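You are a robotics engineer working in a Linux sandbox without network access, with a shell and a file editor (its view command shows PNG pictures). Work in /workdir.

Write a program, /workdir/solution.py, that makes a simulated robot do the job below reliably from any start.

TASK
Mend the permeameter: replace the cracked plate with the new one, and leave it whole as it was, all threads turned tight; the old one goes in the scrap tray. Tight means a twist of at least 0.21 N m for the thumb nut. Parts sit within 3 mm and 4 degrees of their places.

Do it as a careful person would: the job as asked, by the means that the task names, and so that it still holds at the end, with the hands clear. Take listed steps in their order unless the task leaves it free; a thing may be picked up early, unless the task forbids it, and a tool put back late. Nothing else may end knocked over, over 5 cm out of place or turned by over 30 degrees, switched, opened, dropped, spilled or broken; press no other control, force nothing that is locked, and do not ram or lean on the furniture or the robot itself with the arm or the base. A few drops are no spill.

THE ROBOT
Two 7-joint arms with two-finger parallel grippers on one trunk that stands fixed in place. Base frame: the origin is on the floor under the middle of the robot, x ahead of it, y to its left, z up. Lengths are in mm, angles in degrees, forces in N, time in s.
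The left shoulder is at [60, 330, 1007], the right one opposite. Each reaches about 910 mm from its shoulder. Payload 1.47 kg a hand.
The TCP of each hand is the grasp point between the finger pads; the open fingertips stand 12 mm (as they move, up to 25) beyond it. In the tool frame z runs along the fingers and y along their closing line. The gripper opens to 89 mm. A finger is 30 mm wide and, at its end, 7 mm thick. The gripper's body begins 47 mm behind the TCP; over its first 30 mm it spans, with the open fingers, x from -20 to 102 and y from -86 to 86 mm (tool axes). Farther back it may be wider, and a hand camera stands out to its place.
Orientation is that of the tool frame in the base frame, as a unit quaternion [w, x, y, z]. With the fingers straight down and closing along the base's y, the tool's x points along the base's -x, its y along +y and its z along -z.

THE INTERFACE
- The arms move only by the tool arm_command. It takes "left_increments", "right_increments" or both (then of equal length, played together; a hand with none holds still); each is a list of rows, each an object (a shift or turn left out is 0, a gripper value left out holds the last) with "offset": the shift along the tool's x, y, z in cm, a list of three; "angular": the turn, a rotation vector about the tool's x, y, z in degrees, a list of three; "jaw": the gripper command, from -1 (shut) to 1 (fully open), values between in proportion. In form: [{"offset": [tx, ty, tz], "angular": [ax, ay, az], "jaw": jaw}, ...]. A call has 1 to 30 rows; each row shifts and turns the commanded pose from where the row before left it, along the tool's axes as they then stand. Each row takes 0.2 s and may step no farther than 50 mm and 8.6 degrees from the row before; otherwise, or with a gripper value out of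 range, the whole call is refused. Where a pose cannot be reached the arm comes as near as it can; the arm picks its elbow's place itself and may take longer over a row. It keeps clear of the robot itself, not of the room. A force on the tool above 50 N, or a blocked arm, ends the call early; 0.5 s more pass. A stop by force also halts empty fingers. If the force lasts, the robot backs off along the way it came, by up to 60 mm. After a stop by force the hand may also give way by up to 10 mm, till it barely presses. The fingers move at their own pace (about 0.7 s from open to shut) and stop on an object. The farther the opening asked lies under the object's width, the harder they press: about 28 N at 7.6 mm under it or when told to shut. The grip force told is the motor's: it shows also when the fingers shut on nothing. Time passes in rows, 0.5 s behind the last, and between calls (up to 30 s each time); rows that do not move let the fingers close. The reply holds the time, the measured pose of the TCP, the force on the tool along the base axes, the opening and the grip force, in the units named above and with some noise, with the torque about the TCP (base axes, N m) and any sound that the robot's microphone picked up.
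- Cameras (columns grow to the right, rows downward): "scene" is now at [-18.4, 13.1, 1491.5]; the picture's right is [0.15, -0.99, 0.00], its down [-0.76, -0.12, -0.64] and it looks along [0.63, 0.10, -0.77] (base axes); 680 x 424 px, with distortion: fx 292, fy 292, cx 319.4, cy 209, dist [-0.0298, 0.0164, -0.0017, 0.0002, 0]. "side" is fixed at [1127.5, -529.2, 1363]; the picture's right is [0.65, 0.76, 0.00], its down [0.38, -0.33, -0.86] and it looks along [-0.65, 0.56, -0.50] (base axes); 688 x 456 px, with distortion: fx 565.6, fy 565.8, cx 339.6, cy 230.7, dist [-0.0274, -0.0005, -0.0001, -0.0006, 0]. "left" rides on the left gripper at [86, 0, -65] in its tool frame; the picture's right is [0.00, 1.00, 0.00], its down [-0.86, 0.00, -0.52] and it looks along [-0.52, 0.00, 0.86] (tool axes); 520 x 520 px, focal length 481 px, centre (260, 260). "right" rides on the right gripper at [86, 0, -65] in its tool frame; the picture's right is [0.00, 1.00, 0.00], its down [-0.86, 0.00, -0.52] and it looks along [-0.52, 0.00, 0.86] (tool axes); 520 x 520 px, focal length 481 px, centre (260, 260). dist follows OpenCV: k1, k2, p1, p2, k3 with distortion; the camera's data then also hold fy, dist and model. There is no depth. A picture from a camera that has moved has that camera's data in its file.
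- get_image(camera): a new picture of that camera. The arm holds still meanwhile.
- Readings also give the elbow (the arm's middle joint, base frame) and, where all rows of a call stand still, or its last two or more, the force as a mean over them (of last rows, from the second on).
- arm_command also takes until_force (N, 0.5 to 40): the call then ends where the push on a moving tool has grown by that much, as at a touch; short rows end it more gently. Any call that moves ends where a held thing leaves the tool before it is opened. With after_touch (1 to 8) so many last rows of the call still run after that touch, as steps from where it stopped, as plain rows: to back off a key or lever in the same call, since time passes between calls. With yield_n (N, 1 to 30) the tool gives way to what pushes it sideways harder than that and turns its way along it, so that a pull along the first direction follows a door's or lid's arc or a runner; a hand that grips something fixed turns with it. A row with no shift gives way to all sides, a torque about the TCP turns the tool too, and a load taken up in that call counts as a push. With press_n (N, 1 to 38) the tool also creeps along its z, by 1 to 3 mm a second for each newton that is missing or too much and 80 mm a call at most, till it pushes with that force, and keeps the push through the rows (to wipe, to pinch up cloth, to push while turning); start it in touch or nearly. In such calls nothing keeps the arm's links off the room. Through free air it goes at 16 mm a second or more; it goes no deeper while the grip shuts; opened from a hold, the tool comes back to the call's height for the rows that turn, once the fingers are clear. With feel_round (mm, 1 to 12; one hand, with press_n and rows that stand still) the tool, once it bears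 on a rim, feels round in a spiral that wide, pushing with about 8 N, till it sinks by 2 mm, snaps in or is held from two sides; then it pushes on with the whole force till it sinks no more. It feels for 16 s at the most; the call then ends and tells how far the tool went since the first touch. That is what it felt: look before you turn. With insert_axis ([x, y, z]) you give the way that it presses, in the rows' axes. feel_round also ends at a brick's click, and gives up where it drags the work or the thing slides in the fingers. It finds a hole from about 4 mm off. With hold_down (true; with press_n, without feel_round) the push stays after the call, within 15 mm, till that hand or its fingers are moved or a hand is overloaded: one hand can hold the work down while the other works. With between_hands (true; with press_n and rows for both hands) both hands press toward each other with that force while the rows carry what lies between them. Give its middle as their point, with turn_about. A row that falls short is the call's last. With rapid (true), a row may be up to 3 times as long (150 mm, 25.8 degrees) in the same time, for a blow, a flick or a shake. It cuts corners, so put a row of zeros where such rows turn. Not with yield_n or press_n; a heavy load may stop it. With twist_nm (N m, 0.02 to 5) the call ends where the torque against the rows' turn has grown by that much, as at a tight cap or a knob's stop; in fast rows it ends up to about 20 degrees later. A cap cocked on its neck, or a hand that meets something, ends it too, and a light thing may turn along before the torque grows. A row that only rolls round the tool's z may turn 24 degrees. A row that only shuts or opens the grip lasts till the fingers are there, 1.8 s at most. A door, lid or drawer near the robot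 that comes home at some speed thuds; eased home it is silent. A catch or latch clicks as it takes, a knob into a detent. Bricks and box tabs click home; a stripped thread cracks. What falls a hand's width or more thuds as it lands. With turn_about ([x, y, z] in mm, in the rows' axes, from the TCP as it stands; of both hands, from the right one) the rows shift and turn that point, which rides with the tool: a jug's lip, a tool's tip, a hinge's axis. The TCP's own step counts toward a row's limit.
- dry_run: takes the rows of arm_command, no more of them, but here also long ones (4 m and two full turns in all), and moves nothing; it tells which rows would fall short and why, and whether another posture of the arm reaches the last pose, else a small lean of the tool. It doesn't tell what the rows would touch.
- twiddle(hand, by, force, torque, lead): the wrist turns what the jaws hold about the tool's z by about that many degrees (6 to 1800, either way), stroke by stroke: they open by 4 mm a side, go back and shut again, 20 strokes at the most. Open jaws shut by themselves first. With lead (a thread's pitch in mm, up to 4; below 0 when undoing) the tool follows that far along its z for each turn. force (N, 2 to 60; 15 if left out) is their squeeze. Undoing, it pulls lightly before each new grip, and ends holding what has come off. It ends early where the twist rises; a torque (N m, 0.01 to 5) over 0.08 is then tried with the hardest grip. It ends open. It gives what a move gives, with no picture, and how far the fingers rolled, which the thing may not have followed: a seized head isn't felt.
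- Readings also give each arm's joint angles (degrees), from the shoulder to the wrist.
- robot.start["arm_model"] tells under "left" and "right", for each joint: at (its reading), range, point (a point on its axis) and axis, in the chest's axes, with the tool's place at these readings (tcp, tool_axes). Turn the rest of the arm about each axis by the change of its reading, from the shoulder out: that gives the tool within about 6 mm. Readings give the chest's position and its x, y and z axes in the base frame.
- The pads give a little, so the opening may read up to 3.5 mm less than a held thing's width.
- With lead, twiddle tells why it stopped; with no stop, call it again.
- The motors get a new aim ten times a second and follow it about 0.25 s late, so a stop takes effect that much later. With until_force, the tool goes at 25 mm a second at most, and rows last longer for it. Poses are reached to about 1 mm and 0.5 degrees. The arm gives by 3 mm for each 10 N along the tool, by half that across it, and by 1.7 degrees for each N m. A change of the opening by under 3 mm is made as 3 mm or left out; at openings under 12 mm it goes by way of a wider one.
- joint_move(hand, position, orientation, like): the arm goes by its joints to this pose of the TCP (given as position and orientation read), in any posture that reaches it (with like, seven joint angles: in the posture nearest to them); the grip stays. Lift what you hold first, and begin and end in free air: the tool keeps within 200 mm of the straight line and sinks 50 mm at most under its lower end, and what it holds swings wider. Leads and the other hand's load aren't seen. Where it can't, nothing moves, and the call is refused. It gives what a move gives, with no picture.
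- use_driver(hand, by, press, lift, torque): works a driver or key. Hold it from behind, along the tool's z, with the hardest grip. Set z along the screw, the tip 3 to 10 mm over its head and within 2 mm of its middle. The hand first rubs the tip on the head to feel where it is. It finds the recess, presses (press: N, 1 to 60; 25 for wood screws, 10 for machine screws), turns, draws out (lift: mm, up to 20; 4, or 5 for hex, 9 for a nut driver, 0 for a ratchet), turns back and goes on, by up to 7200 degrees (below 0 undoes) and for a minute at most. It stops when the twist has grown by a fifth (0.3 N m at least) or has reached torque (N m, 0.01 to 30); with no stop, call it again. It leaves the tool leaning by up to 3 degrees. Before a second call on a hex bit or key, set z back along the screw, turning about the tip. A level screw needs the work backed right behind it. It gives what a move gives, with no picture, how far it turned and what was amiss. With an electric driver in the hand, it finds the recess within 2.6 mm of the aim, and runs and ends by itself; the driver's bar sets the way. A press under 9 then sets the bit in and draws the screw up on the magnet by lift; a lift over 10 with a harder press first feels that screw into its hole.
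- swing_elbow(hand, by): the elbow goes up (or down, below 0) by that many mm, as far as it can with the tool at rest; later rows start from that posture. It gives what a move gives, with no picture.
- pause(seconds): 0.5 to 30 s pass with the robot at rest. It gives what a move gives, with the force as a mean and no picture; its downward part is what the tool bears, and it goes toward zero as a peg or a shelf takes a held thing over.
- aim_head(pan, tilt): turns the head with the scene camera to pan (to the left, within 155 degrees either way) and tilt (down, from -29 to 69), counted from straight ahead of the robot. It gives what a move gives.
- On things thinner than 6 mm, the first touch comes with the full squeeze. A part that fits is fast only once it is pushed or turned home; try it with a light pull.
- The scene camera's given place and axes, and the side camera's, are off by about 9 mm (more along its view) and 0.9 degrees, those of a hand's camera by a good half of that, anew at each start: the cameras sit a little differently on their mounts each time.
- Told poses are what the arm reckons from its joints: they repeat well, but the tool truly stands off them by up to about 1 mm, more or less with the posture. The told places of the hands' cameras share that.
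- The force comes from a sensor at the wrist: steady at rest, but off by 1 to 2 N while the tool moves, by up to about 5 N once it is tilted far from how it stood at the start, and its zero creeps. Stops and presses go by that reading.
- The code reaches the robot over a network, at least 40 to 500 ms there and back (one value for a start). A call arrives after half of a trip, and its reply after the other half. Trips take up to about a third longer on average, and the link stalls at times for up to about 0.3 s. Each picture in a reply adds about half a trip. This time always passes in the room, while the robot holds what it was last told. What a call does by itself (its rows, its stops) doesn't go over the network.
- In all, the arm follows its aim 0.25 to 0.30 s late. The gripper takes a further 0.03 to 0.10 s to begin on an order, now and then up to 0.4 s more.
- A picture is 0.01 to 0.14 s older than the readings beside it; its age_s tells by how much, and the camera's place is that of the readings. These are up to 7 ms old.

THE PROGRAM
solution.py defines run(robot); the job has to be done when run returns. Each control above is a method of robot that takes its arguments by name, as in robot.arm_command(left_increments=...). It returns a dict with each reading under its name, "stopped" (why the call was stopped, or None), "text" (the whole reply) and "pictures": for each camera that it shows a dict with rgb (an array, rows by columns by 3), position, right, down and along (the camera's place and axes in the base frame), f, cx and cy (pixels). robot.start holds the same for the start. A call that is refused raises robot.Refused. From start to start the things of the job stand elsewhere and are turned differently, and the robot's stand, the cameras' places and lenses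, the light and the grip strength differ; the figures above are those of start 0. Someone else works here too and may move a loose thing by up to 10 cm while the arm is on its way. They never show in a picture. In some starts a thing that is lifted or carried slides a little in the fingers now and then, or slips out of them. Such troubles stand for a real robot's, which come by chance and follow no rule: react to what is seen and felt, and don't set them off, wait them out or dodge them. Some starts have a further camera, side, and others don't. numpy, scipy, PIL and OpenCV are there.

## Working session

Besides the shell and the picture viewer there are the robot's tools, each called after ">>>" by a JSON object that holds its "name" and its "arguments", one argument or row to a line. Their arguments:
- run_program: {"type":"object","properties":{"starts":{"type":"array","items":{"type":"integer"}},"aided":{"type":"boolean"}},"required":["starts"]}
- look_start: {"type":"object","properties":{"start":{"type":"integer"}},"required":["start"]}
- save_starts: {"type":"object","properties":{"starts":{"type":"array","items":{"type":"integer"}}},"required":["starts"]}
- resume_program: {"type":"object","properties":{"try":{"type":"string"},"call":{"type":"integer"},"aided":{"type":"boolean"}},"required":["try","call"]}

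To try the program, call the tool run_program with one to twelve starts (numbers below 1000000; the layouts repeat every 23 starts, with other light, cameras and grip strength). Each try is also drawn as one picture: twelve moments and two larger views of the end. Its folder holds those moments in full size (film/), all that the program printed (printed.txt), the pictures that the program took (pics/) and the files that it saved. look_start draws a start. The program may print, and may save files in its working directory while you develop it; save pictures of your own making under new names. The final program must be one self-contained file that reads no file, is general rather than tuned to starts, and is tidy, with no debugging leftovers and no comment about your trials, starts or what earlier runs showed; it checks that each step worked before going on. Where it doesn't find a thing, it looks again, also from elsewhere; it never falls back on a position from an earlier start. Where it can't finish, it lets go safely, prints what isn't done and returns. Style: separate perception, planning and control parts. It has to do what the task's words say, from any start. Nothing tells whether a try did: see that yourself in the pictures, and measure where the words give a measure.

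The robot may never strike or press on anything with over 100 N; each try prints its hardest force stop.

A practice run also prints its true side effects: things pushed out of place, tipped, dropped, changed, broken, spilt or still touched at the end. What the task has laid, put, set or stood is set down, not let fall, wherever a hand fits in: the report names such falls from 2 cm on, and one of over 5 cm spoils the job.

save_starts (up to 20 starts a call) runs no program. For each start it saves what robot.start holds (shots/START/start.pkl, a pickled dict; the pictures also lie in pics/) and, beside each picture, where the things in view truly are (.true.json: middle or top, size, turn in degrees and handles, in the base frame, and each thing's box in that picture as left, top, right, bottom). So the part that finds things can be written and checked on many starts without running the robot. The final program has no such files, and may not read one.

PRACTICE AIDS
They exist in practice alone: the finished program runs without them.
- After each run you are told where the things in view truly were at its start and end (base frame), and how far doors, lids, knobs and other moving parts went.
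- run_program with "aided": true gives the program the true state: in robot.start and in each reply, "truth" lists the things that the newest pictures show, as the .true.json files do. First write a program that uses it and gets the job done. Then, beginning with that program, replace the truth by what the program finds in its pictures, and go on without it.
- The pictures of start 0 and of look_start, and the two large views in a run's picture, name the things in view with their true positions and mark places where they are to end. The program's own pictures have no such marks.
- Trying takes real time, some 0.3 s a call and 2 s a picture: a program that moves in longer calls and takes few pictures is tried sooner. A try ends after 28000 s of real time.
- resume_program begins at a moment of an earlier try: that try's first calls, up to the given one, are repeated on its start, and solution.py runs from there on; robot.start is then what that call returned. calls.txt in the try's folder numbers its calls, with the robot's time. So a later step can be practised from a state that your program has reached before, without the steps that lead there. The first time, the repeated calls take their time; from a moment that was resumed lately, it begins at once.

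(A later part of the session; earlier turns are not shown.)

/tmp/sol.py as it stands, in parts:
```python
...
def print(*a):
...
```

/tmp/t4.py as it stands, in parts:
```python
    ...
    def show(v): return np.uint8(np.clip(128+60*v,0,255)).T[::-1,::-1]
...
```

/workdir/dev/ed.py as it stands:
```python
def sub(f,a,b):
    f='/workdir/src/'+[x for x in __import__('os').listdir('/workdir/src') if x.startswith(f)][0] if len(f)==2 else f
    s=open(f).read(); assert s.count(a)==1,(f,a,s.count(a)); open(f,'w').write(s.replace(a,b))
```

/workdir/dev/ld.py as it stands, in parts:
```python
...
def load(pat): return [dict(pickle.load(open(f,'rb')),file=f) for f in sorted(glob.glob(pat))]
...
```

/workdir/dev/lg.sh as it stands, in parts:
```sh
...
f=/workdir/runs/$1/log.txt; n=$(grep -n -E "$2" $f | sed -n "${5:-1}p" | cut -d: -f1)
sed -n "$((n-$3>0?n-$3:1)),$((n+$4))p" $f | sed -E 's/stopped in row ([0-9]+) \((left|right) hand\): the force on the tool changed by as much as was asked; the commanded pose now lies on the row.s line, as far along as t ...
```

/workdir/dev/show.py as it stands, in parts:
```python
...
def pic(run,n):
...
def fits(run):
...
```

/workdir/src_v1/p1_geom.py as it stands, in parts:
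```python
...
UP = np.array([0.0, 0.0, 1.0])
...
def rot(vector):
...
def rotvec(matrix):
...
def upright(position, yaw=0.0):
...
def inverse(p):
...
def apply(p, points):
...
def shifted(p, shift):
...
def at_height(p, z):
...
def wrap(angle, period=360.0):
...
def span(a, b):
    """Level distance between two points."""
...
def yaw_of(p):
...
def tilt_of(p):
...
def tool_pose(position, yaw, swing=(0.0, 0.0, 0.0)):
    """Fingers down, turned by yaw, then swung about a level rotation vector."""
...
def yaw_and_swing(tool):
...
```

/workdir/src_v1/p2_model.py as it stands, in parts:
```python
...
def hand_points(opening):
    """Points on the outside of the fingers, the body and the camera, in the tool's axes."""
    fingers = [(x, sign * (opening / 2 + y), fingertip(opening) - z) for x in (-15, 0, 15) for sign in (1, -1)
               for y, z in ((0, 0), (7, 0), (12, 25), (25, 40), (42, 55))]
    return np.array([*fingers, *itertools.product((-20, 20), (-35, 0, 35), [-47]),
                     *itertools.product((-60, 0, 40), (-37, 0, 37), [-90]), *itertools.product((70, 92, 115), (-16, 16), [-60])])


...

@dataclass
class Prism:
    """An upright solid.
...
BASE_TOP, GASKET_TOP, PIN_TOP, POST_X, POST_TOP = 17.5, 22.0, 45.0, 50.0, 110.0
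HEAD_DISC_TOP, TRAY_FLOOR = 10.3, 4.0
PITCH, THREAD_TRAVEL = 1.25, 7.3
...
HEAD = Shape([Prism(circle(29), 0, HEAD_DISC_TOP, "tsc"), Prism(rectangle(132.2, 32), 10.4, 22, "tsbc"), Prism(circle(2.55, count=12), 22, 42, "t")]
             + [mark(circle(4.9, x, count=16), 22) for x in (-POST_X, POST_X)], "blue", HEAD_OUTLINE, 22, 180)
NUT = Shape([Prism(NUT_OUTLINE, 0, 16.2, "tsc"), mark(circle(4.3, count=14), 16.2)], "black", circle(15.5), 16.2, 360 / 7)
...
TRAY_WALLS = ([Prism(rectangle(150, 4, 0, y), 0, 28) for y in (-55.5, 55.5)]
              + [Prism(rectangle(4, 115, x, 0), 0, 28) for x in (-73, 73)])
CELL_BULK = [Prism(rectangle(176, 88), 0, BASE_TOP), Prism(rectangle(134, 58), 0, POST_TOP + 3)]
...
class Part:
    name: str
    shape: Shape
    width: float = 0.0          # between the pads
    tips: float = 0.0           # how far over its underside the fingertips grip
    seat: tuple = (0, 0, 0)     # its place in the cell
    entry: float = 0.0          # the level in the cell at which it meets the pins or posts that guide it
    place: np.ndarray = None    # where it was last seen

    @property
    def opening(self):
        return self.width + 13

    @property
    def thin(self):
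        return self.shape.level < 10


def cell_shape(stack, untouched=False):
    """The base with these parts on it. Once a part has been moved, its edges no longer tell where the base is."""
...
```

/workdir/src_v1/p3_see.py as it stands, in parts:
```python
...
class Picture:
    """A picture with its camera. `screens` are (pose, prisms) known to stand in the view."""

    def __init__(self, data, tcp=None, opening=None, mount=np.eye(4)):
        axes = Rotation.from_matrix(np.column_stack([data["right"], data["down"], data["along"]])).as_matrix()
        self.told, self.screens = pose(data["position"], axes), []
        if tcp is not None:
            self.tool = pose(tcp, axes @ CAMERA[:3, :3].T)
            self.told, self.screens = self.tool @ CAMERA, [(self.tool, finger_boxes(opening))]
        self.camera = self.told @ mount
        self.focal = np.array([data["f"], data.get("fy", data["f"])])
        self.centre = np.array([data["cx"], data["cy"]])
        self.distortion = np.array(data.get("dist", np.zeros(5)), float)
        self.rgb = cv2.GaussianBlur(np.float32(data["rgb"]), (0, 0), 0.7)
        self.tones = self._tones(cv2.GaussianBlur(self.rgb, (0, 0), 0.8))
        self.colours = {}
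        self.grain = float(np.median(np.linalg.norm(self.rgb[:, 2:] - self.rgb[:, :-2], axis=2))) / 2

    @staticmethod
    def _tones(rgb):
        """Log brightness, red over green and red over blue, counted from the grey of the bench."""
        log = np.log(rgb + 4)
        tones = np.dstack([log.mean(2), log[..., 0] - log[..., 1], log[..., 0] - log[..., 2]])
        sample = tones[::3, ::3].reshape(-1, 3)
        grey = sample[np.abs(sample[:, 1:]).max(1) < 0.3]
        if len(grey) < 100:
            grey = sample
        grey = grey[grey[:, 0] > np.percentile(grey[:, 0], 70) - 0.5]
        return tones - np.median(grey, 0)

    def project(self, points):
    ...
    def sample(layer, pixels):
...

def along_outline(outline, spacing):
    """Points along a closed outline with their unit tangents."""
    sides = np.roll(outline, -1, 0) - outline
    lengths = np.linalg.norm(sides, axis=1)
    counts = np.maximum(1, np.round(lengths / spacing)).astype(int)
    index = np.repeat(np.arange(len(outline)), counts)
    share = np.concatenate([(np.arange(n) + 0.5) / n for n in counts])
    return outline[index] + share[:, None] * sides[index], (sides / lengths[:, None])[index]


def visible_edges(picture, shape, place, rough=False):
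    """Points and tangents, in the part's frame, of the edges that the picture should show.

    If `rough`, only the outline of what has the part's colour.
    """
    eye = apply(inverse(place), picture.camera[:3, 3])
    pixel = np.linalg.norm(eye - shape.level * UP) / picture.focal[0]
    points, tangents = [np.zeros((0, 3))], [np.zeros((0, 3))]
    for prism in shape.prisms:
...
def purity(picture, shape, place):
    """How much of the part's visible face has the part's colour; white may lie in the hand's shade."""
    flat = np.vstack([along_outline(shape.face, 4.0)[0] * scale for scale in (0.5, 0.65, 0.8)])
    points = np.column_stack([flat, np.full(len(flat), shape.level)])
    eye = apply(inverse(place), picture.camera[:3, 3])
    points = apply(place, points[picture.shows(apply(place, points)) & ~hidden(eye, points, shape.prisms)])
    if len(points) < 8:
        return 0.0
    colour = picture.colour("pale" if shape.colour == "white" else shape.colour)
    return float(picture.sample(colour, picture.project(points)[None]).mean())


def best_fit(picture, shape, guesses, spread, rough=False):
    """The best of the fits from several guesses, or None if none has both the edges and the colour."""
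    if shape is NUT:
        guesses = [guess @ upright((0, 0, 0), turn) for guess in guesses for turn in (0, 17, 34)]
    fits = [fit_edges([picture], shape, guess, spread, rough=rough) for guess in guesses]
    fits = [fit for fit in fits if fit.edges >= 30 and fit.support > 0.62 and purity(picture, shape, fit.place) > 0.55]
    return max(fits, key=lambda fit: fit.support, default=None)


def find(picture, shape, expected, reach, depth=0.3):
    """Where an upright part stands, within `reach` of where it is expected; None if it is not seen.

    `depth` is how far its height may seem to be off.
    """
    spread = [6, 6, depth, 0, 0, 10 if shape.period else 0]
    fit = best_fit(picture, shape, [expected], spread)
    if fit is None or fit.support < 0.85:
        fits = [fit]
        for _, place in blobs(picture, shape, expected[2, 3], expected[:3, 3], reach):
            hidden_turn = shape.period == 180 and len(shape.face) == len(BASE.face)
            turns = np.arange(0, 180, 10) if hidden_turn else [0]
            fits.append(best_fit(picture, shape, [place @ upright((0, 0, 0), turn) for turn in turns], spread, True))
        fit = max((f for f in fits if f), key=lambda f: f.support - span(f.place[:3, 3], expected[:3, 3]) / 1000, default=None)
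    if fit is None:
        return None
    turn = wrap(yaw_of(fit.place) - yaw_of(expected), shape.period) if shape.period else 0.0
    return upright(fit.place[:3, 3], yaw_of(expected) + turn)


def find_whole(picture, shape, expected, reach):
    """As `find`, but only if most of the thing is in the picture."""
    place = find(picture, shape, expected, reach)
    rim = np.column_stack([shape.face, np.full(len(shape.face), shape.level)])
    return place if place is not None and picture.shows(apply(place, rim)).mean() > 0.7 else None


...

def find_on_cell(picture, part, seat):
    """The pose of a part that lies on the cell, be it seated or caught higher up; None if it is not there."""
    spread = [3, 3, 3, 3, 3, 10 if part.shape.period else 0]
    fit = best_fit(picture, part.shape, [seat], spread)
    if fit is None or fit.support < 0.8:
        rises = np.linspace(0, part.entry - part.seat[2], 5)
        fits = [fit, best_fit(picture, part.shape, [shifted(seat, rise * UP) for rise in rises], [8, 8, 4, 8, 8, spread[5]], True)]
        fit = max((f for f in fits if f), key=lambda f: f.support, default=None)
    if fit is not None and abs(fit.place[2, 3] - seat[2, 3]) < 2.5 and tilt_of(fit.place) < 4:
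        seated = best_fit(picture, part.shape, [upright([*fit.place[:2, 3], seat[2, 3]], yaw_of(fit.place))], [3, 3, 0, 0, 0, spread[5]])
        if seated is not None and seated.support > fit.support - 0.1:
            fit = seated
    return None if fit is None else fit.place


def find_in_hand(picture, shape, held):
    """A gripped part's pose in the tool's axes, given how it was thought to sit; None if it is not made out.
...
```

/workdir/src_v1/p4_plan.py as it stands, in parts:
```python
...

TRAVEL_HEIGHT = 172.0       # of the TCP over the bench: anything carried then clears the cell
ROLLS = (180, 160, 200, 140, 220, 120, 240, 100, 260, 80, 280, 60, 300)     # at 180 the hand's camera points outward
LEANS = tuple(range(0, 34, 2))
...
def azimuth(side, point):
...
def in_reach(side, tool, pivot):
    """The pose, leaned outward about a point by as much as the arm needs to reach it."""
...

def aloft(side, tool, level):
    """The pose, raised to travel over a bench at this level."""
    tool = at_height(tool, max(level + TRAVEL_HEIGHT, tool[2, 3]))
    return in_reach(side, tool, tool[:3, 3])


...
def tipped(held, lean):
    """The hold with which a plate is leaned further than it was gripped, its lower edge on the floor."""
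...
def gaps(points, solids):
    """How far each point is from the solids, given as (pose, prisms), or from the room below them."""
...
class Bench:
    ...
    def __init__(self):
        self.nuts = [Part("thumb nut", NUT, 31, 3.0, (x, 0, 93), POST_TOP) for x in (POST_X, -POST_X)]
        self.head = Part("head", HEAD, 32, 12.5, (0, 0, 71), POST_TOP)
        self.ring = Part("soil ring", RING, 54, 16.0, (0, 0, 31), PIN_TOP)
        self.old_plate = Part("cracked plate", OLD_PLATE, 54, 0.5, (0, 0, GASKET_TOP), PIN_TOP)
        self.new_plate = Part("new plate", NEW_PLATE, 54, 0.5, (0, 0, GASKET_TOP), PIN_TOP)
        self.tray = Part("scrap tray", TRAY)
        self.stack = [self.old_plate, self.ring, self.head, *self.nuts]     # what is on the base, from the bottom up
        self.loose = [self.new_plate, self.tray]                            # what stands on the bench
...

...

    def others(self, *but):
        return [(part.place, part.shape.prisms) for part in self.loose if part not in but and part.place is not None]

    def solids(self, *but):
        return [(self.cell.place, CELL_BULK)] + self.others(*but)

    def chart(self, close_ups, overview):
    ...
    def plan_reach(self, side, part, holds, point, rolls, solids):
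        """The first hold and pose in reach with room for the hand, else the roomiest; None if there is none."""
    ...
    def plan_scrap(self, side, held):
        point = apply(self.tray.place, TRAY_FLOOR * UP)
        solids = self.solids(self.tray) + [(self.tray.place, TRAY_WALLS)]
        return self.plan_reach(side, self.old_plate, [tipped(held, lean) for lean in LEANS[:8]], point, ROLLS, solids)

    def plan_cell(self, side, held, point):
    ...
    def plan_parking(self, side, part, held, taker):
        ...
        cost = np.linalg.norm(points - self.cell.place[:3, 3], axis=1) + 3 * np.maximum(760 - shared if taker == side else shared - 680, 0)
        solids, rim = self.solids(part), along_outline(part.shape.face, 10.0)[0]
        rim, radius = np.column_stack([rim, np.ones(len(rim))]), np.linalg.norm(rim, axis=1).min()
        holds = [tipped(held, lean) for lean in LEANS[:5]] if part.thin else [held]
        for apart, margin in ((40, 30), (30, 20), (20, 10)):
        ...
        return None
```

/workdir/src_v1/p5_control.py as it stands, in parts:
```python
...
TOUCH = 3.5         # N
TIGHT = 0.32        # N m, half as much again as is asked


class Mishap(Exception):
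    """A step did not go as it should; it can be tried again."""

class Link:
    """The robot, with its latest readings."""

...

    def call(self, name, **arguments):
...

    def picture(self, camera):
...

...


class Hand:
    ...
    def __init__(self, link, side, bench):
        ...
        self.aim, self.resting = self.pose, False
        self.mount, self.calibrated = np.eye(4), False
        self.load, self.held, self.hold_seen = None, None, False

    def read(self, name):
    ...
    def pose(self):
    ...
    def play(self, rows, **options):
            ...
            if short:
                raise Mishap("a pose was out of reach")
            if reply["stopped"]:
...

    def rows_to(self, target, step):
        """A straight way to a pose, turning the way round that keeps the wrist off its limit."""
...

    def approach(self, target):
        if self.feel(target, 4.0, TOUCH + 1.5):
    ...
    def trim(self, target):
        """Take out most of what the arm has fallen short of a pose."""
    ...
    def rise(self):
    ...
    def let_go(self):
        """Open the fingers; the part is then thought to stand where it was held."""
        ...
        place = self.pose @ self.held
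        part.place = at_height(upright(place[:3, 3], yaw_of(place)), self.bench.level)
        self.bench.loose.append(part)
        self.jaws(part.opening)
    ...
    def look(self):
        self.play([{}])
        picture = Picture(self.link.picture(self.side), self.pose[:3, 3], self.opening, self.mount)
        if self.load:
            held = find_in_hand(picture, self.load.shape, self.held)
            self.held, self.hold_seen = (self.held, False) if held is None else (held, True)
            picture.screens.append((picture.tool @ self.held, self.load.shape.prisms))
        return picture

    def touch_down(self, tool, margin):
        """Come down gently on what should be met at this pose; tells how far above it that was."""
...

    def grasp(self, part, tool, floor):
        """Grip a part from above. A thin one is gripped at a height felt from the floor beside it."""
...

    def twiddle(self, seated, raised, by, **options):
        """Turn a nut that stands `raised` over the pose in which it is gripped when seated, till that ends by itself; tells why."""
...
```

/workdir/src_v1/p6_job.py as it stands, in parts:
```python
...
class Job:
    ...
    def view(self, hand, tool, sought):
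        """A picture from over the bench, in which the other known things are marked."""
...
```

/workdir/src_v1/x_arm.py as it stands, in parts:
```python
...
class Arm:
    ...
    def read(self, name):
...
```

```bash
cd /workdir; cat /tmp/t6.py /tmp/t8.py; cat dev/lib.py
```

```text
import sys
src=open('/workdir/dev/show.py').read().split("if __name__")[0]
exec(src)
import time
rng=np.random.default_rng(0)
def shape_of(prisms,name=None):
    n=len(prisms)
    if n==5: return HEAD
    if n==2: return RING if prisms[0][2]>30 else NUT
    return None
for run in sorted(glob.glob('/workdir/runs/016_*')):
    k=0
    log=open(run+'/log.txt').read()
    for name,n,screens,place,prisms,args in fits(run):
        if name=='find_in_hand':
            sh=shape_of(prisms) or (NEW_PLATE if f'find_in_hand #{n}: new' in log else OLD_PLATE)
            k+=sh is NEW_PLATE
            if sh is NEW_PLATE and k%4!=1 and n!=335: continue
            p=pic(run,n);held=args[0]
            t0=time.time();h=find_in_hand(p,sh,held)
            if h is None: print(run[-7:],n,sh.colour,'NONE');continue
            f=fit_edges([p],sh,p.tool@h,np.zeros(6)); ch=inverse(held)@h
            devs=[]
            for i in range(3):
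                g=h@pose((rng.uniform(-5,5),0,rng.uniform(0,7)),rot([0,rng.uniform(-12,12)*(i==2),0]))
                h2=find_in_hand(p,sh,g); devs.append(99 if h2 is None else np.linalg.norm((h2-h)[:3,3])+tilt_of(inverse(h)@h2)/10)
            print(run[-7:],n,sh.colour,sh.level,'sup %.2f/%d'%(f.support,f.edges),ch[:3,3],'tip %.1f'%rotvec(ch[:3,:3])[1],np.array(devs),'%.1fs'%(time.time()-t0))
import glob,cv2,numpy as np,os
np.set_printoptions(precision=2,suppress=True,linewidth=200)
def tones(f):
    rgb=cv2.GaussianBlur(np.float32(cv2.imread(f)[:,:,::-1]),(0,0),1.06);log=np.log(rgb+4)
    return np.dstack([log.mean(2), log[..., 0] - log[..., 1], log[..., 0] - log[..., 2]])[::3,::3].reshape(-1,3)
def old(s):
    g=s[np.abs(s[:,1:]).max(1)<0.3]
    if len(g)<100: g=s
    return np.median(g[g[:,0]>np.percentile(g[:,0],70)-0.5],0)
def new(s):
    g=s[np.abs(s-np.median(s,0))[:,1:].max(1)<0.25]
    return np.median(g[g[:,0]>np.percentile(g[:,0],70)-0.5],0)
for run in sorted(glob.glob('/workdir/runs/01[67]_*')):
    for cam in ('left','right','scene'):
        fs=[f for f in sorted(glob.glob(f'{run}/pics/*_{cam}.png')) if '/000_' not in f]
        if not fs: continue
        S=[tones(f) for f in fs];o=np.array([old(s) for s in S]);n=np.array([new(s) for s in S]);m=np.median(n,0)
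        print(run[-11:],cam,len(fs),'ref',m,'dev old',np.abs(o-m).max(0),'new',np.abs(n-m).max(0),os.path.basename(fs[np.abs(n-m)[:,2].argmax()]))
import sys,os;sys.path[:0]=['/workdir/dev']
from ld import *
for f in sorted(glob.glob('/workdir/src/p[1-9]_*.py')): exec(compile(open(f).read(),f,'exec'))
np.set_printoptions(suppress=True,linewidth=200,precision=2)
def T(p,name): return [t for t in p['truth'] if t['name']==name]
def draw(pic,scale=2):
    im=cv2.resize(np.ascontiguousarray(np.uint8(np.clip(pic.rgb*1.3,0,255))[:,:,::-1]),None,fx=scale,fy=scale,interpolation=cv2.INTER_CUBIC)
    if hasattr(pic,'dbg'):
        for p,n,o,w in zip(*pic.dbg[:4]):
            c=(0,255,0) if w>0 and abs(o)<1.5 else (0,0,255)
            q=(p+0.5)*scale-0.5
            cv2.circle(im,tuple(int(v*16) for v in q),int(16*0.6*scale),c,-1,cv2.LINE_AA,4)
    return im
def groups(pics):
    G={}
    for p in pics:
        px,n,o,w,pts,world=p.dbg
        mm=np.linalg.norm(world-p.camera[:3,3],axis=1)/p.focal[0]
        for t,oo,ww in zip(p.tags,o*mm,w*(abs(o)<2.5)): G.setdefault(t,[]).append((oo,ww))
    return G
def regress(acc,pic,shape,place,pre=''):
    pts,tan=visible_edges(pic,shape,place)
    if not len(pts): return
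    px=pic.project(apply(place,pts));n=(pic.project(apply(place,pts+0.1*tan))-px)[:,::-1]*[1,-1];n/=np.linalg.norm(n,axis=1,keepdims=True)
    o,w=edge_offsets(pic,px,n,2.0)
    out=np.cross(tan,UP)
    for i,t in enumerate(pic.tags):
        if t.endswith('s'):
            d=pts[i,:2]-shape.prisms[int(t[:-1])].outline.mean(0);out[i]=np.r_[d/np.linalg.norm(d),0]
    a=np.sum((pic.project(apply(place,pts+out))-px)*n,1);b=np.sum((pic.project(apply(place,pts+UP))-px)*n,1)
    for i,t in enumerate(pic.tags):
        k=pre+t
        if len(shape.prisms[int(t[:-1])].outline)==4 and not t.endswith('s'): k+='x' if abs(out[i,0])>.5 else 'y'
        acc.setdefault(k,[]).append((a[i],b[i],o[i],w[i]))
def report(acc):
    for k,v in sorted(acc.items()):
        v=np.array(v);x=np.zeros(2)
        for it in range(8):
            w=v[:,3]/(1+((v[:,2]-v[:,:2]@x)/0.8)**2);A=v[:,:2]
            x=np.linalg.solve(A.T@(w[:,None]*A)+1e-1*np.eye(2),A.T@(w*v[:,2]))
        r=v[:,2]-v[:,:2]@x
        print('%-10s n %5d  grow %.2f  up %.2f   med|r| %.2f px  w %.2f'%(k,len(v),*x,np.median(abs(r)),v[:,3].mean()))
def seen(shape,others):
    return Shape(list(shape.prisms),shape.colour,shape.face,shape.level,shape.period)
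def P(d,mount=np.eye(4)):
    if d.get('cam')=='scene': return Picture(d)
    return Picture(d,d['tool'][:3,3] if 'tool' in d else d['tcp'],d['w'],mount)
def mute(ps,z): return [Prism(p.outline,p.low+z,p.high+z,'') for p in ps]
```

```bash
cd /workdir; cat > /tmp/t9.py <<'EOF'
src=open('/workdir/dev/show.py').read().split("if __name__")[0]
exec(src)
for run in sorted(glob.glob('/workdir/runs/01[67]_*')):
    out=[]
    for name,n,screens,place,prisms,args in fits(run):
        if name=='find_on_cell' and len(prisms)==2 and prisms[0][2]<20 and place is not None:
            p=pic(run,n);p.screens=[(pl,[Prism(*q) for q in ps]) for pl,ps in screens];seat=args[0]
            a=best_fit(p,NUT,[place],[3,3,3,0,0,10]); b=best_fit(p,NUT,[upright([*seat[:2,3],place[2,3]],yaw_of(place))],[0,0,3,0,0,10])
            ts=[t for t in p.truth if t['name']=='thumb nut'];t=min(ts,key=lambda t:span(t['centre'],seat[:3,3]))
            out.append('%d: T%+.0f free %+.1f axis %s'%(n,t['centre'][2]-841,a.place[2,3]-seat[2,3],'%+.1f(%.2f)'%(b.place[2,3]-seat[2,3],b.support) if b else None))
    print(run[-11:],' | '.join(out[:6]))
EOF
python /tmp/t9.py
```

```text
/016_start0 35: T+0 free +0.1 axis -0.1(0.82) | 62: T+0 free -0.1 axis +0.1(0.94)
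/016_start2 35: T+0 free +0.3 axis +0.5(0.96) | 64: T+0 free +0.2 axis +0.2(0.96)
/016_start3 35: T+0 free -0.0 axis +1.3(0.93) | 71: T+0 free -0.2 axis +0.2(0.96)
/016_start4 35: T+0 free +0.2 axis +1.4(0.96) | 68: T+0 free +0.2 axis +0.2(0.95)
/016_start6 57: T+0 free +0.3 axis +0.8(0.78) | 97: T+0 free -0.0 axis +0.1(0.90)
/016_start9 35: T+0 free +0.3 axis +1.4(0.93) | 70: T+0 free +0.2 axis +0.3(0.92)
/017_start0 35: T+0 free -0.3 axis -0.3(0.83) | 66: T+0 free -0.4 axis -0.0(0.92) | 342: T-1 free -0.4 axis -1.2(0.88) | 384: T+4 free +3.4 axis +3.9(0.91) | 387: T+4 free +3.4 axis +4.0(0.89) | 391: T+4 free +3.3 axis +4.0(0.90)
/017_start1 50: T+0 free +0.2 axis +0.1(0.91) | 81: T+0 free +0.5 axis -0.2(0.87) | 317: T-1 free -1.2 axis -1.2(0.91) | 398: T+6 free +6.4 axis +5.8(0.91) | 401: T+6 free +5.9 axis +5.8(0.92) | 405: T+6 free +5.9 axis +5.8(0.92)
017_start10 35: T+0 free -0.4 axis -0.1(0.84) | 68: T+0 free -0.2 axis -0.1(0.82) | 356: T-1 free -0.9 axis -1.0(0.96) | 400: T+4 free +5.1 axis +4.2(0.85) | 403: T+4 free +3.8 axis +4.3(0.89) | 407: T+4 free +3.8 axis +4.3(0.94)
017_start11 49: T+0 free -0.6 axis -0.1(0.91) | 76: T+0 free -0.2 axis -0.1(0.86)
/017_start2 35: T+0 free +0.4 axis +0.5(0.95) | 69: T+0 free +0.2 axis +0.2(0.97) | 321: T-2 free -1.2 axis -1.0(0.94) | 356: T+7 free +7.0 axis +7.3(0.97) | 359: T+7 free +7.5 axis +7.3(0.99) | 363: T+7 free +7.1 axis +7.3(0.99)
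/017_start5 35: T+0 free -0.2 axis +1.3(0.78) | 66: T+0 free -0.1 axis -0.1(0.91) | 366: T-1 free -1.0 axis +0.3(0.69) | 405: T+7 free +7.0 axis +6.8(0.94) | 408: T+7 free +7.0 axis +6.7(0.94) | 412: T+7 free +7.2 axis +6.7(0.95)
/017_start7 35: T+0 free +0.4 axis +1.3(0.91) | 66: T+0 free +0.1 axis +0.3(0.94)
/017_start8 35: T+0 free -0.1 axis -0.0(0.85) | 68: T+0 free +0.0 axis -0.5(0.90) | 454: T-1 free -0.8 axis -0.9(0.90)
```

```bash
cd /workdir; for r in 017_start0 017_start1 017_start10 017_start2 017_start5 017_start8; do echo == $r; grep -E "#####.*put on|\[feel<insert|\[insert<|feel_round" runs/$r/log.txt | sed -E 's/stopped in row ([0-9]+) \((left|right) hand\): the force on the tool changed by as much as was asked; the commanded pose now lies on the row.s line, as far along as the tool got/TOUCH/; s/\{.until_force.: ([0-9.]+)\}/u\1/; s/  +/ /g; s/ w [0-9.]+ g [0-9]+ J7 -?[0-9]+//; s/\[(feel|insert)<.*//' | cut -c1-200 | tail -14; done
```

```text
== 017_start0
230 728s r 8rows u3.5 p[589.6 -50.1 783.8] F[0.1 0.2 0.8] Mz 0.00 TOUCH 
##### 732s put on the soil ring
259 764s r 11rows u3.5 p[590.3 -49.2 810.5] F[-0.2 -0.2 -1.5] Mz 0.01 
260 765s r 8rows u3.5 p[590.7 -48.9 808.3] F[ 0.3 -0.3 -1.4] Mz 0.01 TOUCH 
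##### 770s put on the head
283 799s r 27rows u3.5 p[589.8 -49.2 848.9] F[ 0. -0.3 -1.2] Mz 0.01 
284 801s r 8rows u3.5 p[590.1 -49.2 846.7] F[ 0. -0.1 -0.8] Mz 0.01 TOUCH 
##### 805s put on the thumb nut
314 835s r 8rows u3.5 p[626.6 -16.1 870.2] F[-0.2 -0.1 0.4] Mz 0.02 
315 836s r 8rows u3.5 p[626.9 -15.3 867.8] F[1.1 1.1 0.1] Mz 0.02 TOUCH 
##### 1040s put on the thumb nut
367 1070s r 8rows u3.5 p[554.6 -82.5 874.6] F[-0.4 -0.4 0.5] Mz 0.01 TOUCH 
368 1072s r idle {'press_n': 8, 'feel_round': 3} p[553.7 -83.2 866.8] F[ 0.5 -0.1 0.9] Mz 0.05 the right tool went since the first touch: [-1.0, -0.9, -7.8] | stopped in row 5 (right hand): it sank an
##### 1315s Not done: put on the thumb nut; make sure that the thumb nut is tight; make sure that the thumb nut is tight; leave the cell where it stood
== 017_start1
205 661s r 8rows u3.5 p[664.2 -7.9 784.8] F[ 0. -0.3 0.4] Mz 0.00 TOUCH 
##### 666s put on the soil ring
235 698s r 11rows u3.5 p[663.8 -7.8 810.9] F[-0.1 -0.3 -2. ] Mz 0.00 
236 700s r 8rows u3.5 p[664. -7.8 809.4] F[-0.2 -0.3 -2.1] Mz 0.00 TOUCH 
##### 704s put on the head
263 737s r 27rows u3.5 p[663.2 -7.7 856.9] F[-0.1 -0.3 -1.4] Mz -0.01 TOUCH 
264 754s r idle {'press_n': 8, 'feel_round': 3} p[663. -10. 848.1] F[-5.6 -5.6 7.5] Mz 0.71 the right tool went since the first touch: [0.0, -2.5, -0.6] 
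##### 760s put on the thumb nut
291 789s r 8rows u3.5 p[628.8 28. 872.2] F[ 0.1 -0.2 -0.1] Mz 0.00 TOUCH 
292 800s r idle {'press_n': 8, 'feel_round': 3} p[624.9 26.6 864.8] F[-0.4 -0.5 0.9] Mz -0.01 the right tool went since the first touch: [-3.9, -1.0, -0.5] | stopped in row 5 (right hand): it sank and
##### 1010s put on the thumb nut
384 1095s r 8rows u3.5 p[695.2 -46. 871.4] F[ 0.1 -0.3 -0.3] Mz -0.01 
385 1096s r 8rows u3.5 p[695.6 -46.6 868.8] F[ 0.7 -0.3 0. ] Mz -0.02 TOUCH 
##### 1277s Not done: put on the thumb nut; make sure that the thumb nut is tight; make sure that the thumb nut is tight; leave the cell where it stood
== 017_start10
251 777s l 8rows u3.5 p[646.8 19.9 784.8] F[-0.6 0.4 0.5] Mz 0.00 TOUCH 
##### 782s put on the soil ring
274 814s l 11rows u3.5 p[646. 21.1 811.6] F[-0.8 0. -2.3] Mz -0.01 
275 816s l 8rows u3.5 p[646.5 20.8 809.6] F[-0.5 0.2 -1.7] Mz -0.01 TOUCH 
##### 821s put on the head
305 860s l 27rows u3.5 p[646.9 19.6 855.8] F[-0.9 0.1 -2.1] Mz 0.00 TOUCH 
306 863s l idle {'press_n': 8, 'feel_round': 3} p[646.5 20.2 847.8] F[-0.7 0.3 -1.6] Mz -0.02 the left tool went since the first touch: [-0.8, 1.1, -8.3] | stopped in row 5 (left hand): it sank and be
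##### 868s put on the thumb nut
331 898s l 8rows u3.5 p[633.9 67.2 875.1] F[-1.1 0.4 -0.3] Mz -0.01 TOUCH 
332 914s l idle {'press_n': 8, 'feel_round': 3} p[633. 67.5 867.1] F[-3.5 0.8 0.4] Mz 0.00 the left tool went since the first touch: [-0.2, 0.6, -0.6] | stopped in row 5 (left hand): it sank and bears
##### 1127s put on the thumb nut
381 1162s l 8rows u3.5 p[661. -28.1 875.6] F[-1.3 0.4 -0.3] Mz -0.02 TOUCH 
382 1165s l idle {'press_n': 8, 'feel_round': 3} p[659.8 -28.1 868.3] F[-0.1 -0.9 0.3] Mz -0.01 the left tool went since the first touch: [-1.2, 0.1, -7.8] | stopped in row 5 (left hand): it sank and 
##### 1432s Not done: put on the thumb nut; make sure that the thumb nut is tight; make sure that the thumb nut is tight; leave the cell where it stood
== 017_start2
227 729s l 8rows u3.5 p[635.8 89.7 785.6] F[ 0.3 -0.9 0.4] Mz 0.01 TOUCH 
##### 734s put on the soil ring
250 766s l 11rows u3.5 p[635.1 88.5 812.8] F[ 0.5 -0.7 -2. ] Mz 0.00 
251 768s l 8rows u3.5 p[635.4 88.2 810. ] F[ 0.6 -0.6 -1.9] Mz 0.01 TOUCH 
##### 774s put on the head
274 802s l 27rows u3.5 p[633.9 89.5 876.9] F[ 0.3 -0.6 -1.4] Mz 0.01 TOUCH 
275 806s l idle {'press_n': 8, 'feel_round': 3} p[635.9 89.6 849. ] F[ 0.1 -0.7 -1.3] Mz 0.00 the left tool went since the first touch: [1.4, 0.5, -27.6] | stopped in row 5 (left hand): it sank and be
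##### 811s put on the thumb nut
302 842s l 8rows u3.5 p[636.4 137.9 871.6] F[ 0.3 -0.8 0. ] Mz 0.01 
303 843s l 8rows u3.5 p[636.5 138.3 869.3] F[ 0.2 -0.8 0.2] Mz 0.00 TOUCH 
##### 1056s put on the thumb nut
346 1092s l 8rows u3.5 p[634. 38.1 871.5] F[ 0. -0.4 -1.2] Mz 0.01 
347 1093s l 8rows u3.5 p[633.9 38.3 869.4] F[-0.3 -0.2 0.2] Mz 0.01 TOUCH 
##### 1295s Not done: put on the thumb nut; make sure that the thumb nut is tight; make sure that the thumb nut is tight; leave the cell where it stood
== 017_start5
245 815s l 8rows u3.5 p[720.9 183. 785.4] F[0.1 0.5 1.2] Mz 0.00 TOUCH 
##### 820s put on the soil ring
275 862s l 11rows u3.5 p[720. 183.8 811.6] F[ 0.3 0.2 -1.4] Mz 0.00 
276 864s l 8rows u3.5 p[720.3 183.8 810. ] F[ 0.5 0.1 -1. ] Mz -0.01 TOUCH 
##### 870s put on the head
303 904s l 27rows u3.5 p[721.5 184.6 877.3] F[ 0.3 0.4 -0.2] Mz 0.00 TOUCH 
304 911s l idle {'press_n': 8, 'feel_round': 3} p[720. 184.1 849. ] F[ 0.3 -0.1 1.6] Mz 0.00 the left tool went since the first touch: [-1.3, -0.6, -8.6] | stopped in row 5 (left hand): it sank and be
##### 916s put on the thumb nut
334 952s l 8rows u3.5 p[754.6 221.6 876.9] F[-0.1 -0.3 0.7] Mz -0.01 TOUCH 
335 955s l idle {'press_n': 8, 'feel_round': 3} p[754.4 221.6 869.8] F[0.3 0.2 2.2] Mz 0.00 the left tool went since the first touch: [-0.4, 0.2, -7.3] | stopped in row 5 (left hand): it sank and bear
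##### 1175s put on the thumb nut
388 1208s l 8rows u3.5 p[686.8 148.4 871.8] F[0.6 0.3 0.4] Mz 0.00 
389 1210s l 8rows u3.5 p[686.6 148.4 869.2] F[0.2 0.4 0.9] Mz -0.01 TOUCH 
##### 1440s Not done: put on the thumb nut; make sure that the thumb nut is tight; make sure that the thumb nut is tight; leave the cell where it stood
== 017_start8
267 796s l 10rows u3.5 p[629.5 100.1 788.3] F[0.7 0. 0.5] Mz 0.01 TOUCH 
346 927s l 17rows u3.5 p[629.5 100.2 786.7] F[ 0.5 0. -0.2] Mz 0.00 
347 929s l 8rows u3.5 p[629.9 100. 785. ] F[0.7 0. 0.4] Mz 0.01 TOUCH 
##### 934s put on the soil ring
374 969s l 11rows u3.5 p[630. 102.1 810. ] F[ 0.6 0. -2.1] Mz 0.01 
375 970s l 8rows u3.5 p[630.1 102.2 808.2] F[ 0.6 0.1 -1.7] Mz 0.02 TOUCH 
##### 975s put on the head
400 1007s l 27rows u3.5 p[629.8 101.5 850.4] F[ 0.6 0.1 -1.9] Mz 0.01 
401 1010s l 8rows u3.5 p[630. 101.5 848.5] F[ 0.9 0.1 -1.5] Mz 0.02 TOUCH 
##### 1014s put on the thumb nut
431 1047s l 8rows u3.5 p[621.8 149. 871.6] F[ 0.6 0. -0.4] Mz 0.01 
432 1049s l 8rows u3.5 p[621.4 149.1 868.7] F[0. 0.5 0.1] Mz -0.01 TOUCH 
##### 1250s put on the thumb nut
##### 1396s Not done: put on the thumb nut; make sure that the thumb nut is tight; make sure that the thumb nut is tight; leave the cell where it stood
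```

```bash
cd /workdir; cat > /tmp/edit1.py <<'EOF'
exec(open('/workdir/dev/ed.py').read())
# ---------------- models
sub('p2', '''    return np.array([*fingers, *itertools.product((-20, 20), (-35, 0, 35), [-47]),
                     *itertools.product((-60, 0, 40), (-37, 0, 37), [-90]), *itertools.product((70, 92, 115), (-16, 16), [-60])])
''', '''    across = (-36, -12, 12, 36)
    return np.array([*fingers, *itertools.product((-20, 0, 20), across, [-47]), *itertools.product(range(-60, 41, 25), across, [-90]),
                     *itertools.product((70, 92, 115), (-16, 0, 16), [-60])])
''')
sub('p2', '''@dataclass
class Prism:''', '''def along_outline(outline, spacing):
    """Points along a closed outline with their unit tangents."""
    sides = np.roll(outline, -1, 0) - outline
    lengths = np.linalg.norm(sides, axis=1)
    counts = np.maximum(1, np.round(lengths / spacing)).astype(int)
    index = np.repeat(np.arange(len(outline)), counts)
    share = np.concatenate([(np.arange(n) + 0.5) / n for n in counts])
    return outline[index] + share[:, None] * sides[index], (sides / lengths[:, None])[index]


def face_points(outline, level, scales):
    """Points spread over a level face, on shrunk copies of its outline."""
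    flat = np.vstack([along_outline(outline, 6.0)[0] * scale for scale in scales])
    return np.column_stack([flat, np.full(len(flat), level)])


@dataclass
class Prism:''')
sub('p2', '''(0, 0, 0)     # its place in the cell
    entry: float = 0.0          # the level in the cell at which it meets the pins or posts that guide it''',
'''(0, 0, 0)     # its place in the cell
    entry: float = 0.0          # its height in the cell when it meets the pins or posts that guide it''')
# ---------------- perception
sub('p3', '''def along_outline(outline, spacing):
    """Points along a closed outline with their unit tangents."""
    sides = np.roll(outline, -1, 0) - outline
    lengths = np.linalg.norm(sides, axis=1)
    counts = np.maximum(1, np.round(lengths / spacing)).astype(int)
    index = np.repeat(np.arange(len(outline)), counts)
    share = np.concatenate([(np.arange(n) + 0.5) / n for n in counts])
    return outline[index] + share[:, None] * sides[index], (sides / lengths[:, None])[index]


''', '')
sub('p3', '''    """A picture with its camera. `screens` are (pose, prisms) known to stand in the view."""

    def __init__(self, data, tcp=None, opening=None, mount=np.eye(4)):''', '''    """A picture with its camera. `screens` are (pose, prisms) known to stand in the view; `cast` is the camera's tint."""

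    def __init__(self, data, tcp=None, opening=None, mount=np.eye(4), cast=None):''')
sub('p3', '''        self.tones = self._tones(cv2.GaussianBlur(self.rgb, (0, 0), 0.8))
''', '''        self.tones, self.cast = self._tones(cv2.GaussianBlur(self.rgb, (0, 0), 0.8), cast)
''')
sub('p3', '''    def _tones(rgb):
        """Log brightness, red over green and red over blue, counted from the grey of the bench."""''', '''    def _tones(rgb, cast):
        """Log brightness, red over green and red over blue, counted from the grey of the bench; and that grey's tint."""''')
sub('p3', '''        grey = sample[np.abs(sample[:, 1:]).max(1) < 0.3]
        if len(grey) < 100:
            grey = sample
        grey = grey[grey[:, 0] > np.percentile(grey[:, 0], 70) - 0.5]
        return tones - np.median(grey, 0)
''', '''        tint = np.abs(sample[:, 1:] - (np.median(sample[:, 1:], 0) if cast is None else cast)).max(1)
        greys = sample[tint <= max(0.25, np.percentile(tint, 2))]
        grey = np.median(greys[greys[:, 0] > np.percentile(greys[:, 0], 70) - 0.5], 0)
        return tones - grey, grey[1:] if cast is None else cast
''')
sub('p3', '''    flat = np.vstack([along_outline(shape.face, 4.0)[0] * scale for scale in (0.5, 0.65, 0.8)])
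    points = np.column_stack([flat, np.full(len(flat), shape.level)])
''', '''    points = face_points(shape.face, shape.level, (0.5, 0.65, 0.8))
''')
sub('p3', 'fit.edges >= 30 and', 'fit.edges >= 22 and')
sub('p3', '''def find(picture, shape, expected, reach, depth=0.3):''', '''def find(picture, shape, expected, reach, depth=0.3, possible=lambda point: True):''')
sub('p3', '''    `depth` is how far its height may seem to be off.
''', '''    `depth` is how far its height may seem to be off; `possible` tells whether it can stand at a point.
''')
sub('p3', '''    if fit is None or fit.support < 0.85:
        fits = [fit]''', '''    if fit is None or fit.support < 0.85 or not possible(fit.place[:3, 3]):
        fits = [fit]''')
sub('p3', '''        fit = max((f for f in fits if f), key=lambda f: f.support - span(f.place[:3, 3], expected[:3, 3]) / 1000, default=None)
''', '''        fits = [f for f in fits if f and possible(f.place[:3, 3])]
        fit = max(fits, key=lambda f: f.support - span(f.place[:3, 3], expected[:3, 3]) / 1000, default=None)
''')
sub('p3', '''    rim = np.column_stack([shape.face, np.full(len(shape.face), shape.level)])
''', '''    rim = face_points(shape.face, shape.level, [1])
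''')
sub('p3', '''    if fit is not None and abs(fit.place[2, 3] - seat[2, 3]) < 2.5 and tilt_of(fit.place) < 4:
        seated = best_fit(picture, part.shape, [upright([*fit.place[:2, 3], seat[2, 3]], yaw_of(fit.place))], [3, 3, 0, 0, 0, spread[5]])
        if seated is not None and seated.support > fit.support - 0.1:
            fit = seated
    return None if fit is None else fit.place
''', '''    if fit is None:
        return None
    height, play = (fit.place[2, 3], 3) if part.shape is NUT else (seat[2, 3], 0)
    if abs(fit.place[2, 3] - height) < 2.5 and tilt_of(fit.place) < 4:
        level = best_fit(picture, part.shape, [upright([*fit.place[:2, 3], height], yaw_of(fit.place))], [3, 3, play, 0, 0, spread[5]])
        if level is not None and level.support > fit.support - 0.1:
            return level.place
    return fit.place
''')
# ---------------- planning
sub('p4', '''TRAVEL_HEIGHT = 172.0       # of the TCP over the bench: anything carried then clears the cell
''', '''TRAVEL_HEIGHT = 172.0       # of the empty hand over the bench: it then clears the cell
CARRY_HEIGHT = 35.0         # of a held part: it clears the tray, and has not far to fall should it slip
''')
sub('p4', '''def aloft(side, tool, level):
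    """The pose, raised to travel over a bench at this level."""
    tool = at_height(tool, max(level + TRAVEL_HEIGHT, tool[2, 3]))
    return in_reach(side, tool, tool[:3, 3])
''', '''def raised_to(side, tool, z):
    tool = at_height(tool, z)
    return in_reach(side, tool, tool[:3, 3])


def aloft(side, tool, level):
    """The pose, raised to travel over a bench at this level."""
    return raised_to(side, tool, max(level + TRAVEL_HEIGHT, tool[2, 3]))


def way(side, roll, corners, step, turn):
    """Poses along straight legs, turning the way round that keeps the wrist, now at this roll, off its limit."""
    tools = [corners[0]]
    for start, end in zip(corners, corners[1:]):
        (yaw0, swing0), (yaw1, swing1) = yaw_and_swing(start), yaw_and_swing(end)
        now, then = azimuth(side, start[:3, 3]) + roll, azimuth(side, end[:3, 3])
        yaw0, yaw1 = now + wrap(yaw0 - now), then + (yaw1 - then) % 360
        shift = end[:3, 3] - start[:3, 3]
        if abs(wrap(yaw1 - yaw0)) < 3 and np.linalg.norm(shift[:2]) < 10:
            yaw1 = yaw0 + wrap(yaw1 - yaw0)
        count = int(max(np.linalg.norm(shift) / step, np.hypot(yaw1 - yaw0, np.linalg.norm(swing1 - swing0)) / turn)) + 1
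        tools += [tool_pose(start[:3, 3] + t * shift, yaw0 + t * (yaw1 - yaw0), swing0 + t * (swing1 - swing0))
                  for t in np.arange(1, count + 1) / count]
        roll = yaw1 - then
    return tools
''')
sub('p4', 'Part("head", HEAD, 32, 12.5, (0, 0, 71), POST_TOP)', 'Part("head", HEAD, 32, 12.5, (0, 0, 71), POST_TOP - HEAD_DISC_TOP)')
sub('p4', '''    def others(self, *but):
        return [(part.place, part.shape.prisms) for part in self.loose if part not in but and part.place is not None]

    def solids(self, *but):
        return [(self.cell.place, CELL_BULK)] + self.others(*but)
''', '''    def in_tray(self, point):
        return self.tray.place is not None and bool(np.all(np.abs(apply(inverse(self.tray.place), point)[:2]) < [55, 38]))

    def standing(self, part, place):
        """The pose, brought to the height of the bench or of the tray's floor."""
        return at_height(place, self.level + TRAY_FLOOR * (part is not self.tray and self.in_tray(place[:3, 3])))

    def others(self, *but):
        return [(part.place, TRAY_WALLS if part is self.tray else part.shape.prisms)
                for part in self.loose if part not in but and part.place is not None]

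    def solids(self, *but):
        return [(self.cell.place, CELL_BULK)] + self.others(*but)

    def cell_solid(self):
        return self.cell.place, cell_shape(self.stack).prisms

    def screens(self, sought):
        """The things that are high enough to hide something."""
        return self.others(sought, self.old_plate, self.new_plate, *self.nuts)

    def may_stand(self, part, point):
        """A thing can't stand within the cell, and one nut is not to be taken for the other."""
        twins = [(other.place, other.shape.prisms) for other in self.loose if other is not part and other.shape is part.shape]
        return part is self.cell or gaps(point[None], twins + [self.cell_solid()])[0] > 5
''')
sub('p4', '''        solids = self.solids(self.tray) + [(self.tray.place, TRAY_WALLS)]
        return self.plan_reach(side, self.old_plate, [tipped(held, lean) for lean in LEANS[:8]], point, ROLLS, solids)
''', '''        return self.plan_reach(side, self.old_plate, [tipped(held, lean) for lean in LEANS[:8]], point, ROLLS, self.solids())
''')
sub('p4', '''        solids, rim = self.solids(part), along_outline(part.shape.face, 10.0)[0]
        rim, radius = np.column_stack([rim, np.ones(len(rim))]), np.linalg.norm(rim, axis=1).min()
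''', '''        solids, rim = self.solids(part), face_points(part.shape.face, 1.0, [1])
        radius = np.linalg.norm(rim, axis=1).min()
''')
s=open('/workdir/src/p4_plan.py').read().rstrip('\n')
s+='''

    def lowest_safe(self, points):
        """How low each point may be as it passes over the bench."""
        height = np.clip(2 * (8 - self.read(self.headroom, points)), CARRY_HEIGHT, TRAVEL_HEIGHT)
        for place, prisms in [self.cell_solid()] + self.others():
            local = apply(inverse(place), points)
            for prism in prisms:
                normals, offsets = prism.faces
                over = (local @ normals[:-2].T - offsets[:-2]).max(1) < 14
                height[over] = np.maximum(height[over], prism.high + 9)
        return self.level + height

    def plan_carry(self, side, roll, part, held, start, goal):
        """A low way for a held part, straight or through the gap between the posts; it ends over the goal."""
        underside = np.vstack([face_points(prism.outline, prism.low, (1, 0.5)) for prism in part.shape.prisms])
        points, cell = np.vstack([apply(held, underside), hand_points(part.width)]), self.cell.place
        gates = [[shifted(end, y * cell[:3, 1])] for end in (start, goal) if span(end[:3, 3], cell[:3, 3]) < 20 for y in (-85, 85)]
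        ways = []
        for gate in [[]] + gates:
            tools = way(side, roll, [start, *gate, goal], 12.0, 6.0)
            for _ in range(2):
                swept = np.vstack([apply(tool, points) for tool in tools])
                lifts = (self.lowest_safe(swept) - swept[:, 2]).reshape(len(tools), -1).max(1)
                heights = ndimage.maximum_filter1d(lifts + [tool[2, 3] for tool in tools], 3)
                tools = [raised_to(side, tool, z) for tool, z in zip(tools, heights)]
            ways.append(tools)
        return min(ways, key=lambda tools: max(tool[2, 3] + 3 * tilt_of(tool) for tool in tools) + len(tools))
'''
open('/workdir/src/p4_plan.py','w').write(s)
# ---------------- control
sub('p5', '''TIGHT = 0.32        # N m, half as much again as is asked
''', '''SNUG = 0.08         # N m
TIGHT = 0.32        # N m, half as much again as is asked
UNDO = 0.8          # N m
''')
sub('p5', '''class Link:''', '''class OutOfReach(Mishap):
    """The arm fell short of a pose."""


def rows_through(tools, step):
    """The rows that lead from the first pose through the others."""
    rows = []
    for here, there in zip(tools, tools[1:]):
        change = inverse(here) @ there
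        shift, turn = change[:3, 3], rotvec(change[:3, :3])
        count = int(max(np.linalg.norm(shift) / step, np.linalg.norm(turn) / 8.4)) + 1
        rows += [{"offset": (rot(-k * turn / count) @ shift / count / 10).tolist(), "angular": (turn / count).tolist()} for k in range(count)]
    return rows


class Link:''')
sub('p5', '''        self.mount, self.calibrated = np.eye(4), False
        self.load, self.held, self.hold_seen = None, None, False
''', '''        self.mount, self.cast, self.calibrated = np.eye(4), None, False
        self.load, self.held = None, None
''')
sub('p5', 'raise Mishap("a pose was out of reach")', 'raise OutOfReach("a pose was out of reach")')
s=open('/workdir/src/p5_control.py').read()
a=s.index('    def rows_to(self'); b=s.index('    def approach(self')
s=s[:a]+'''    def follow(self, tools, step):
        stopped = self.play(rows_through([self.aim, *tools], step))
        if stopped:
            raise Mishap(f"the arm was stopped: {stopped}")

    def move(self, target, step=30.0):
        self.follow(way(self.side, self.roll, [self.aim, target], step, 8.0)[1:], step)

    def carry(self, goal):
        self.follow(self.bench.plan_carry(self.side, self.roll, self.load, self.held, self.aim, goal), 15.0)

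    def feel(self, target, step=1.0, force=TOUCH):
        """Move toward a pose; tells whether something was touched on the way."""
        return self.play(rows_through(way(self.side, self.roll, [self.aim, target], step, 8.0), step), until_force=force) is not None

'''+s[b:]
a=s.index('    def twiddle(self')
s=s[:a]+'''    def twiddle(self, seated, raised, by, torque):
        """Turn a nut that stands `raised` over the pose in which it is gripped when seated; tells why that ended early, if it did."""
        calls = int(np.ceil(abs(by) / 900))
        for _ in range(calls):
            tool = tool_pose(seated[:3, 3] + np.clip(raised, 0, THREAD_TRAVEL) * UP, yaw_and_swing(self.aim)[0])
            self.move(tool)
            self.trim(tool)
            reply = self.link.call("twiddle", hand=self.side, by=float(by / calls), force=15 if by > 0 else 25, torque=torque,
                                   lead=float(np.copysign(PITCH, by)))
            self.aim = self.pose
            if reply["stopped"]:
                return reply["stopped"]
            raised -= reply["fingers rolled"] / 360 * PITCH
        return ""
'''
open('/workdir/src/p5_control.py','w').write(s)
sub('p5', '''        part.place = at_height(upright(place[:3, 3], yaw_of(place)), self.bench.level)
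''', '''        part.place = self.bench.standing(part, upright(place[:3, 3], yaw_of(place)))
''')
sub('p5', '''        picture = Picture(self.link.picture(self.side), self.pose[:3, 3], self.opening, self.mount)
        if self.load:
            held = find_in_hand(picture, self.load.shape, self.held)
            self.held, self.hold_seen = (self.held, False) if held is None else (held, True)
            picture.screens.append((picture.tool @ self.held, self.load.shape.prisms))
        return picture
''', '''        picture = Picture(self.link.picture(self.side), self.pose[:3, 3], self.opening, self.mount, self.cast)
        self.cast = picture.cast
        return picture

    def check_hold(self):
        """See how the part sits in the fingers; tells how far that is from how it was thought to."""
        before, seen = self.held, find_in_hand(self.look(), self.load.shape, self.held)
        self.held = before if seen is None else seen
        return np.linalg.norm(self.held[:3, 3] - before[:3, 3])
''')
sub('p5', '''    def grasp(self, part, tool, floor):''', '''    def put_down(self, tool):
        """Lower the held part till it stands, and leave it there."""
        if self.touch_down(tool, 11.0) > 8:
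            raise Mishap(f"the {self.load.name} came down on something")
        self.let_go()
        self.move(shifted(self.aim, 20 * UP), 8.0)
        self.rise()

    def grasp(self, part, tool, floor):''')
EOF
python /tmp/edit1.py && echo ok
```

```text
ok
```

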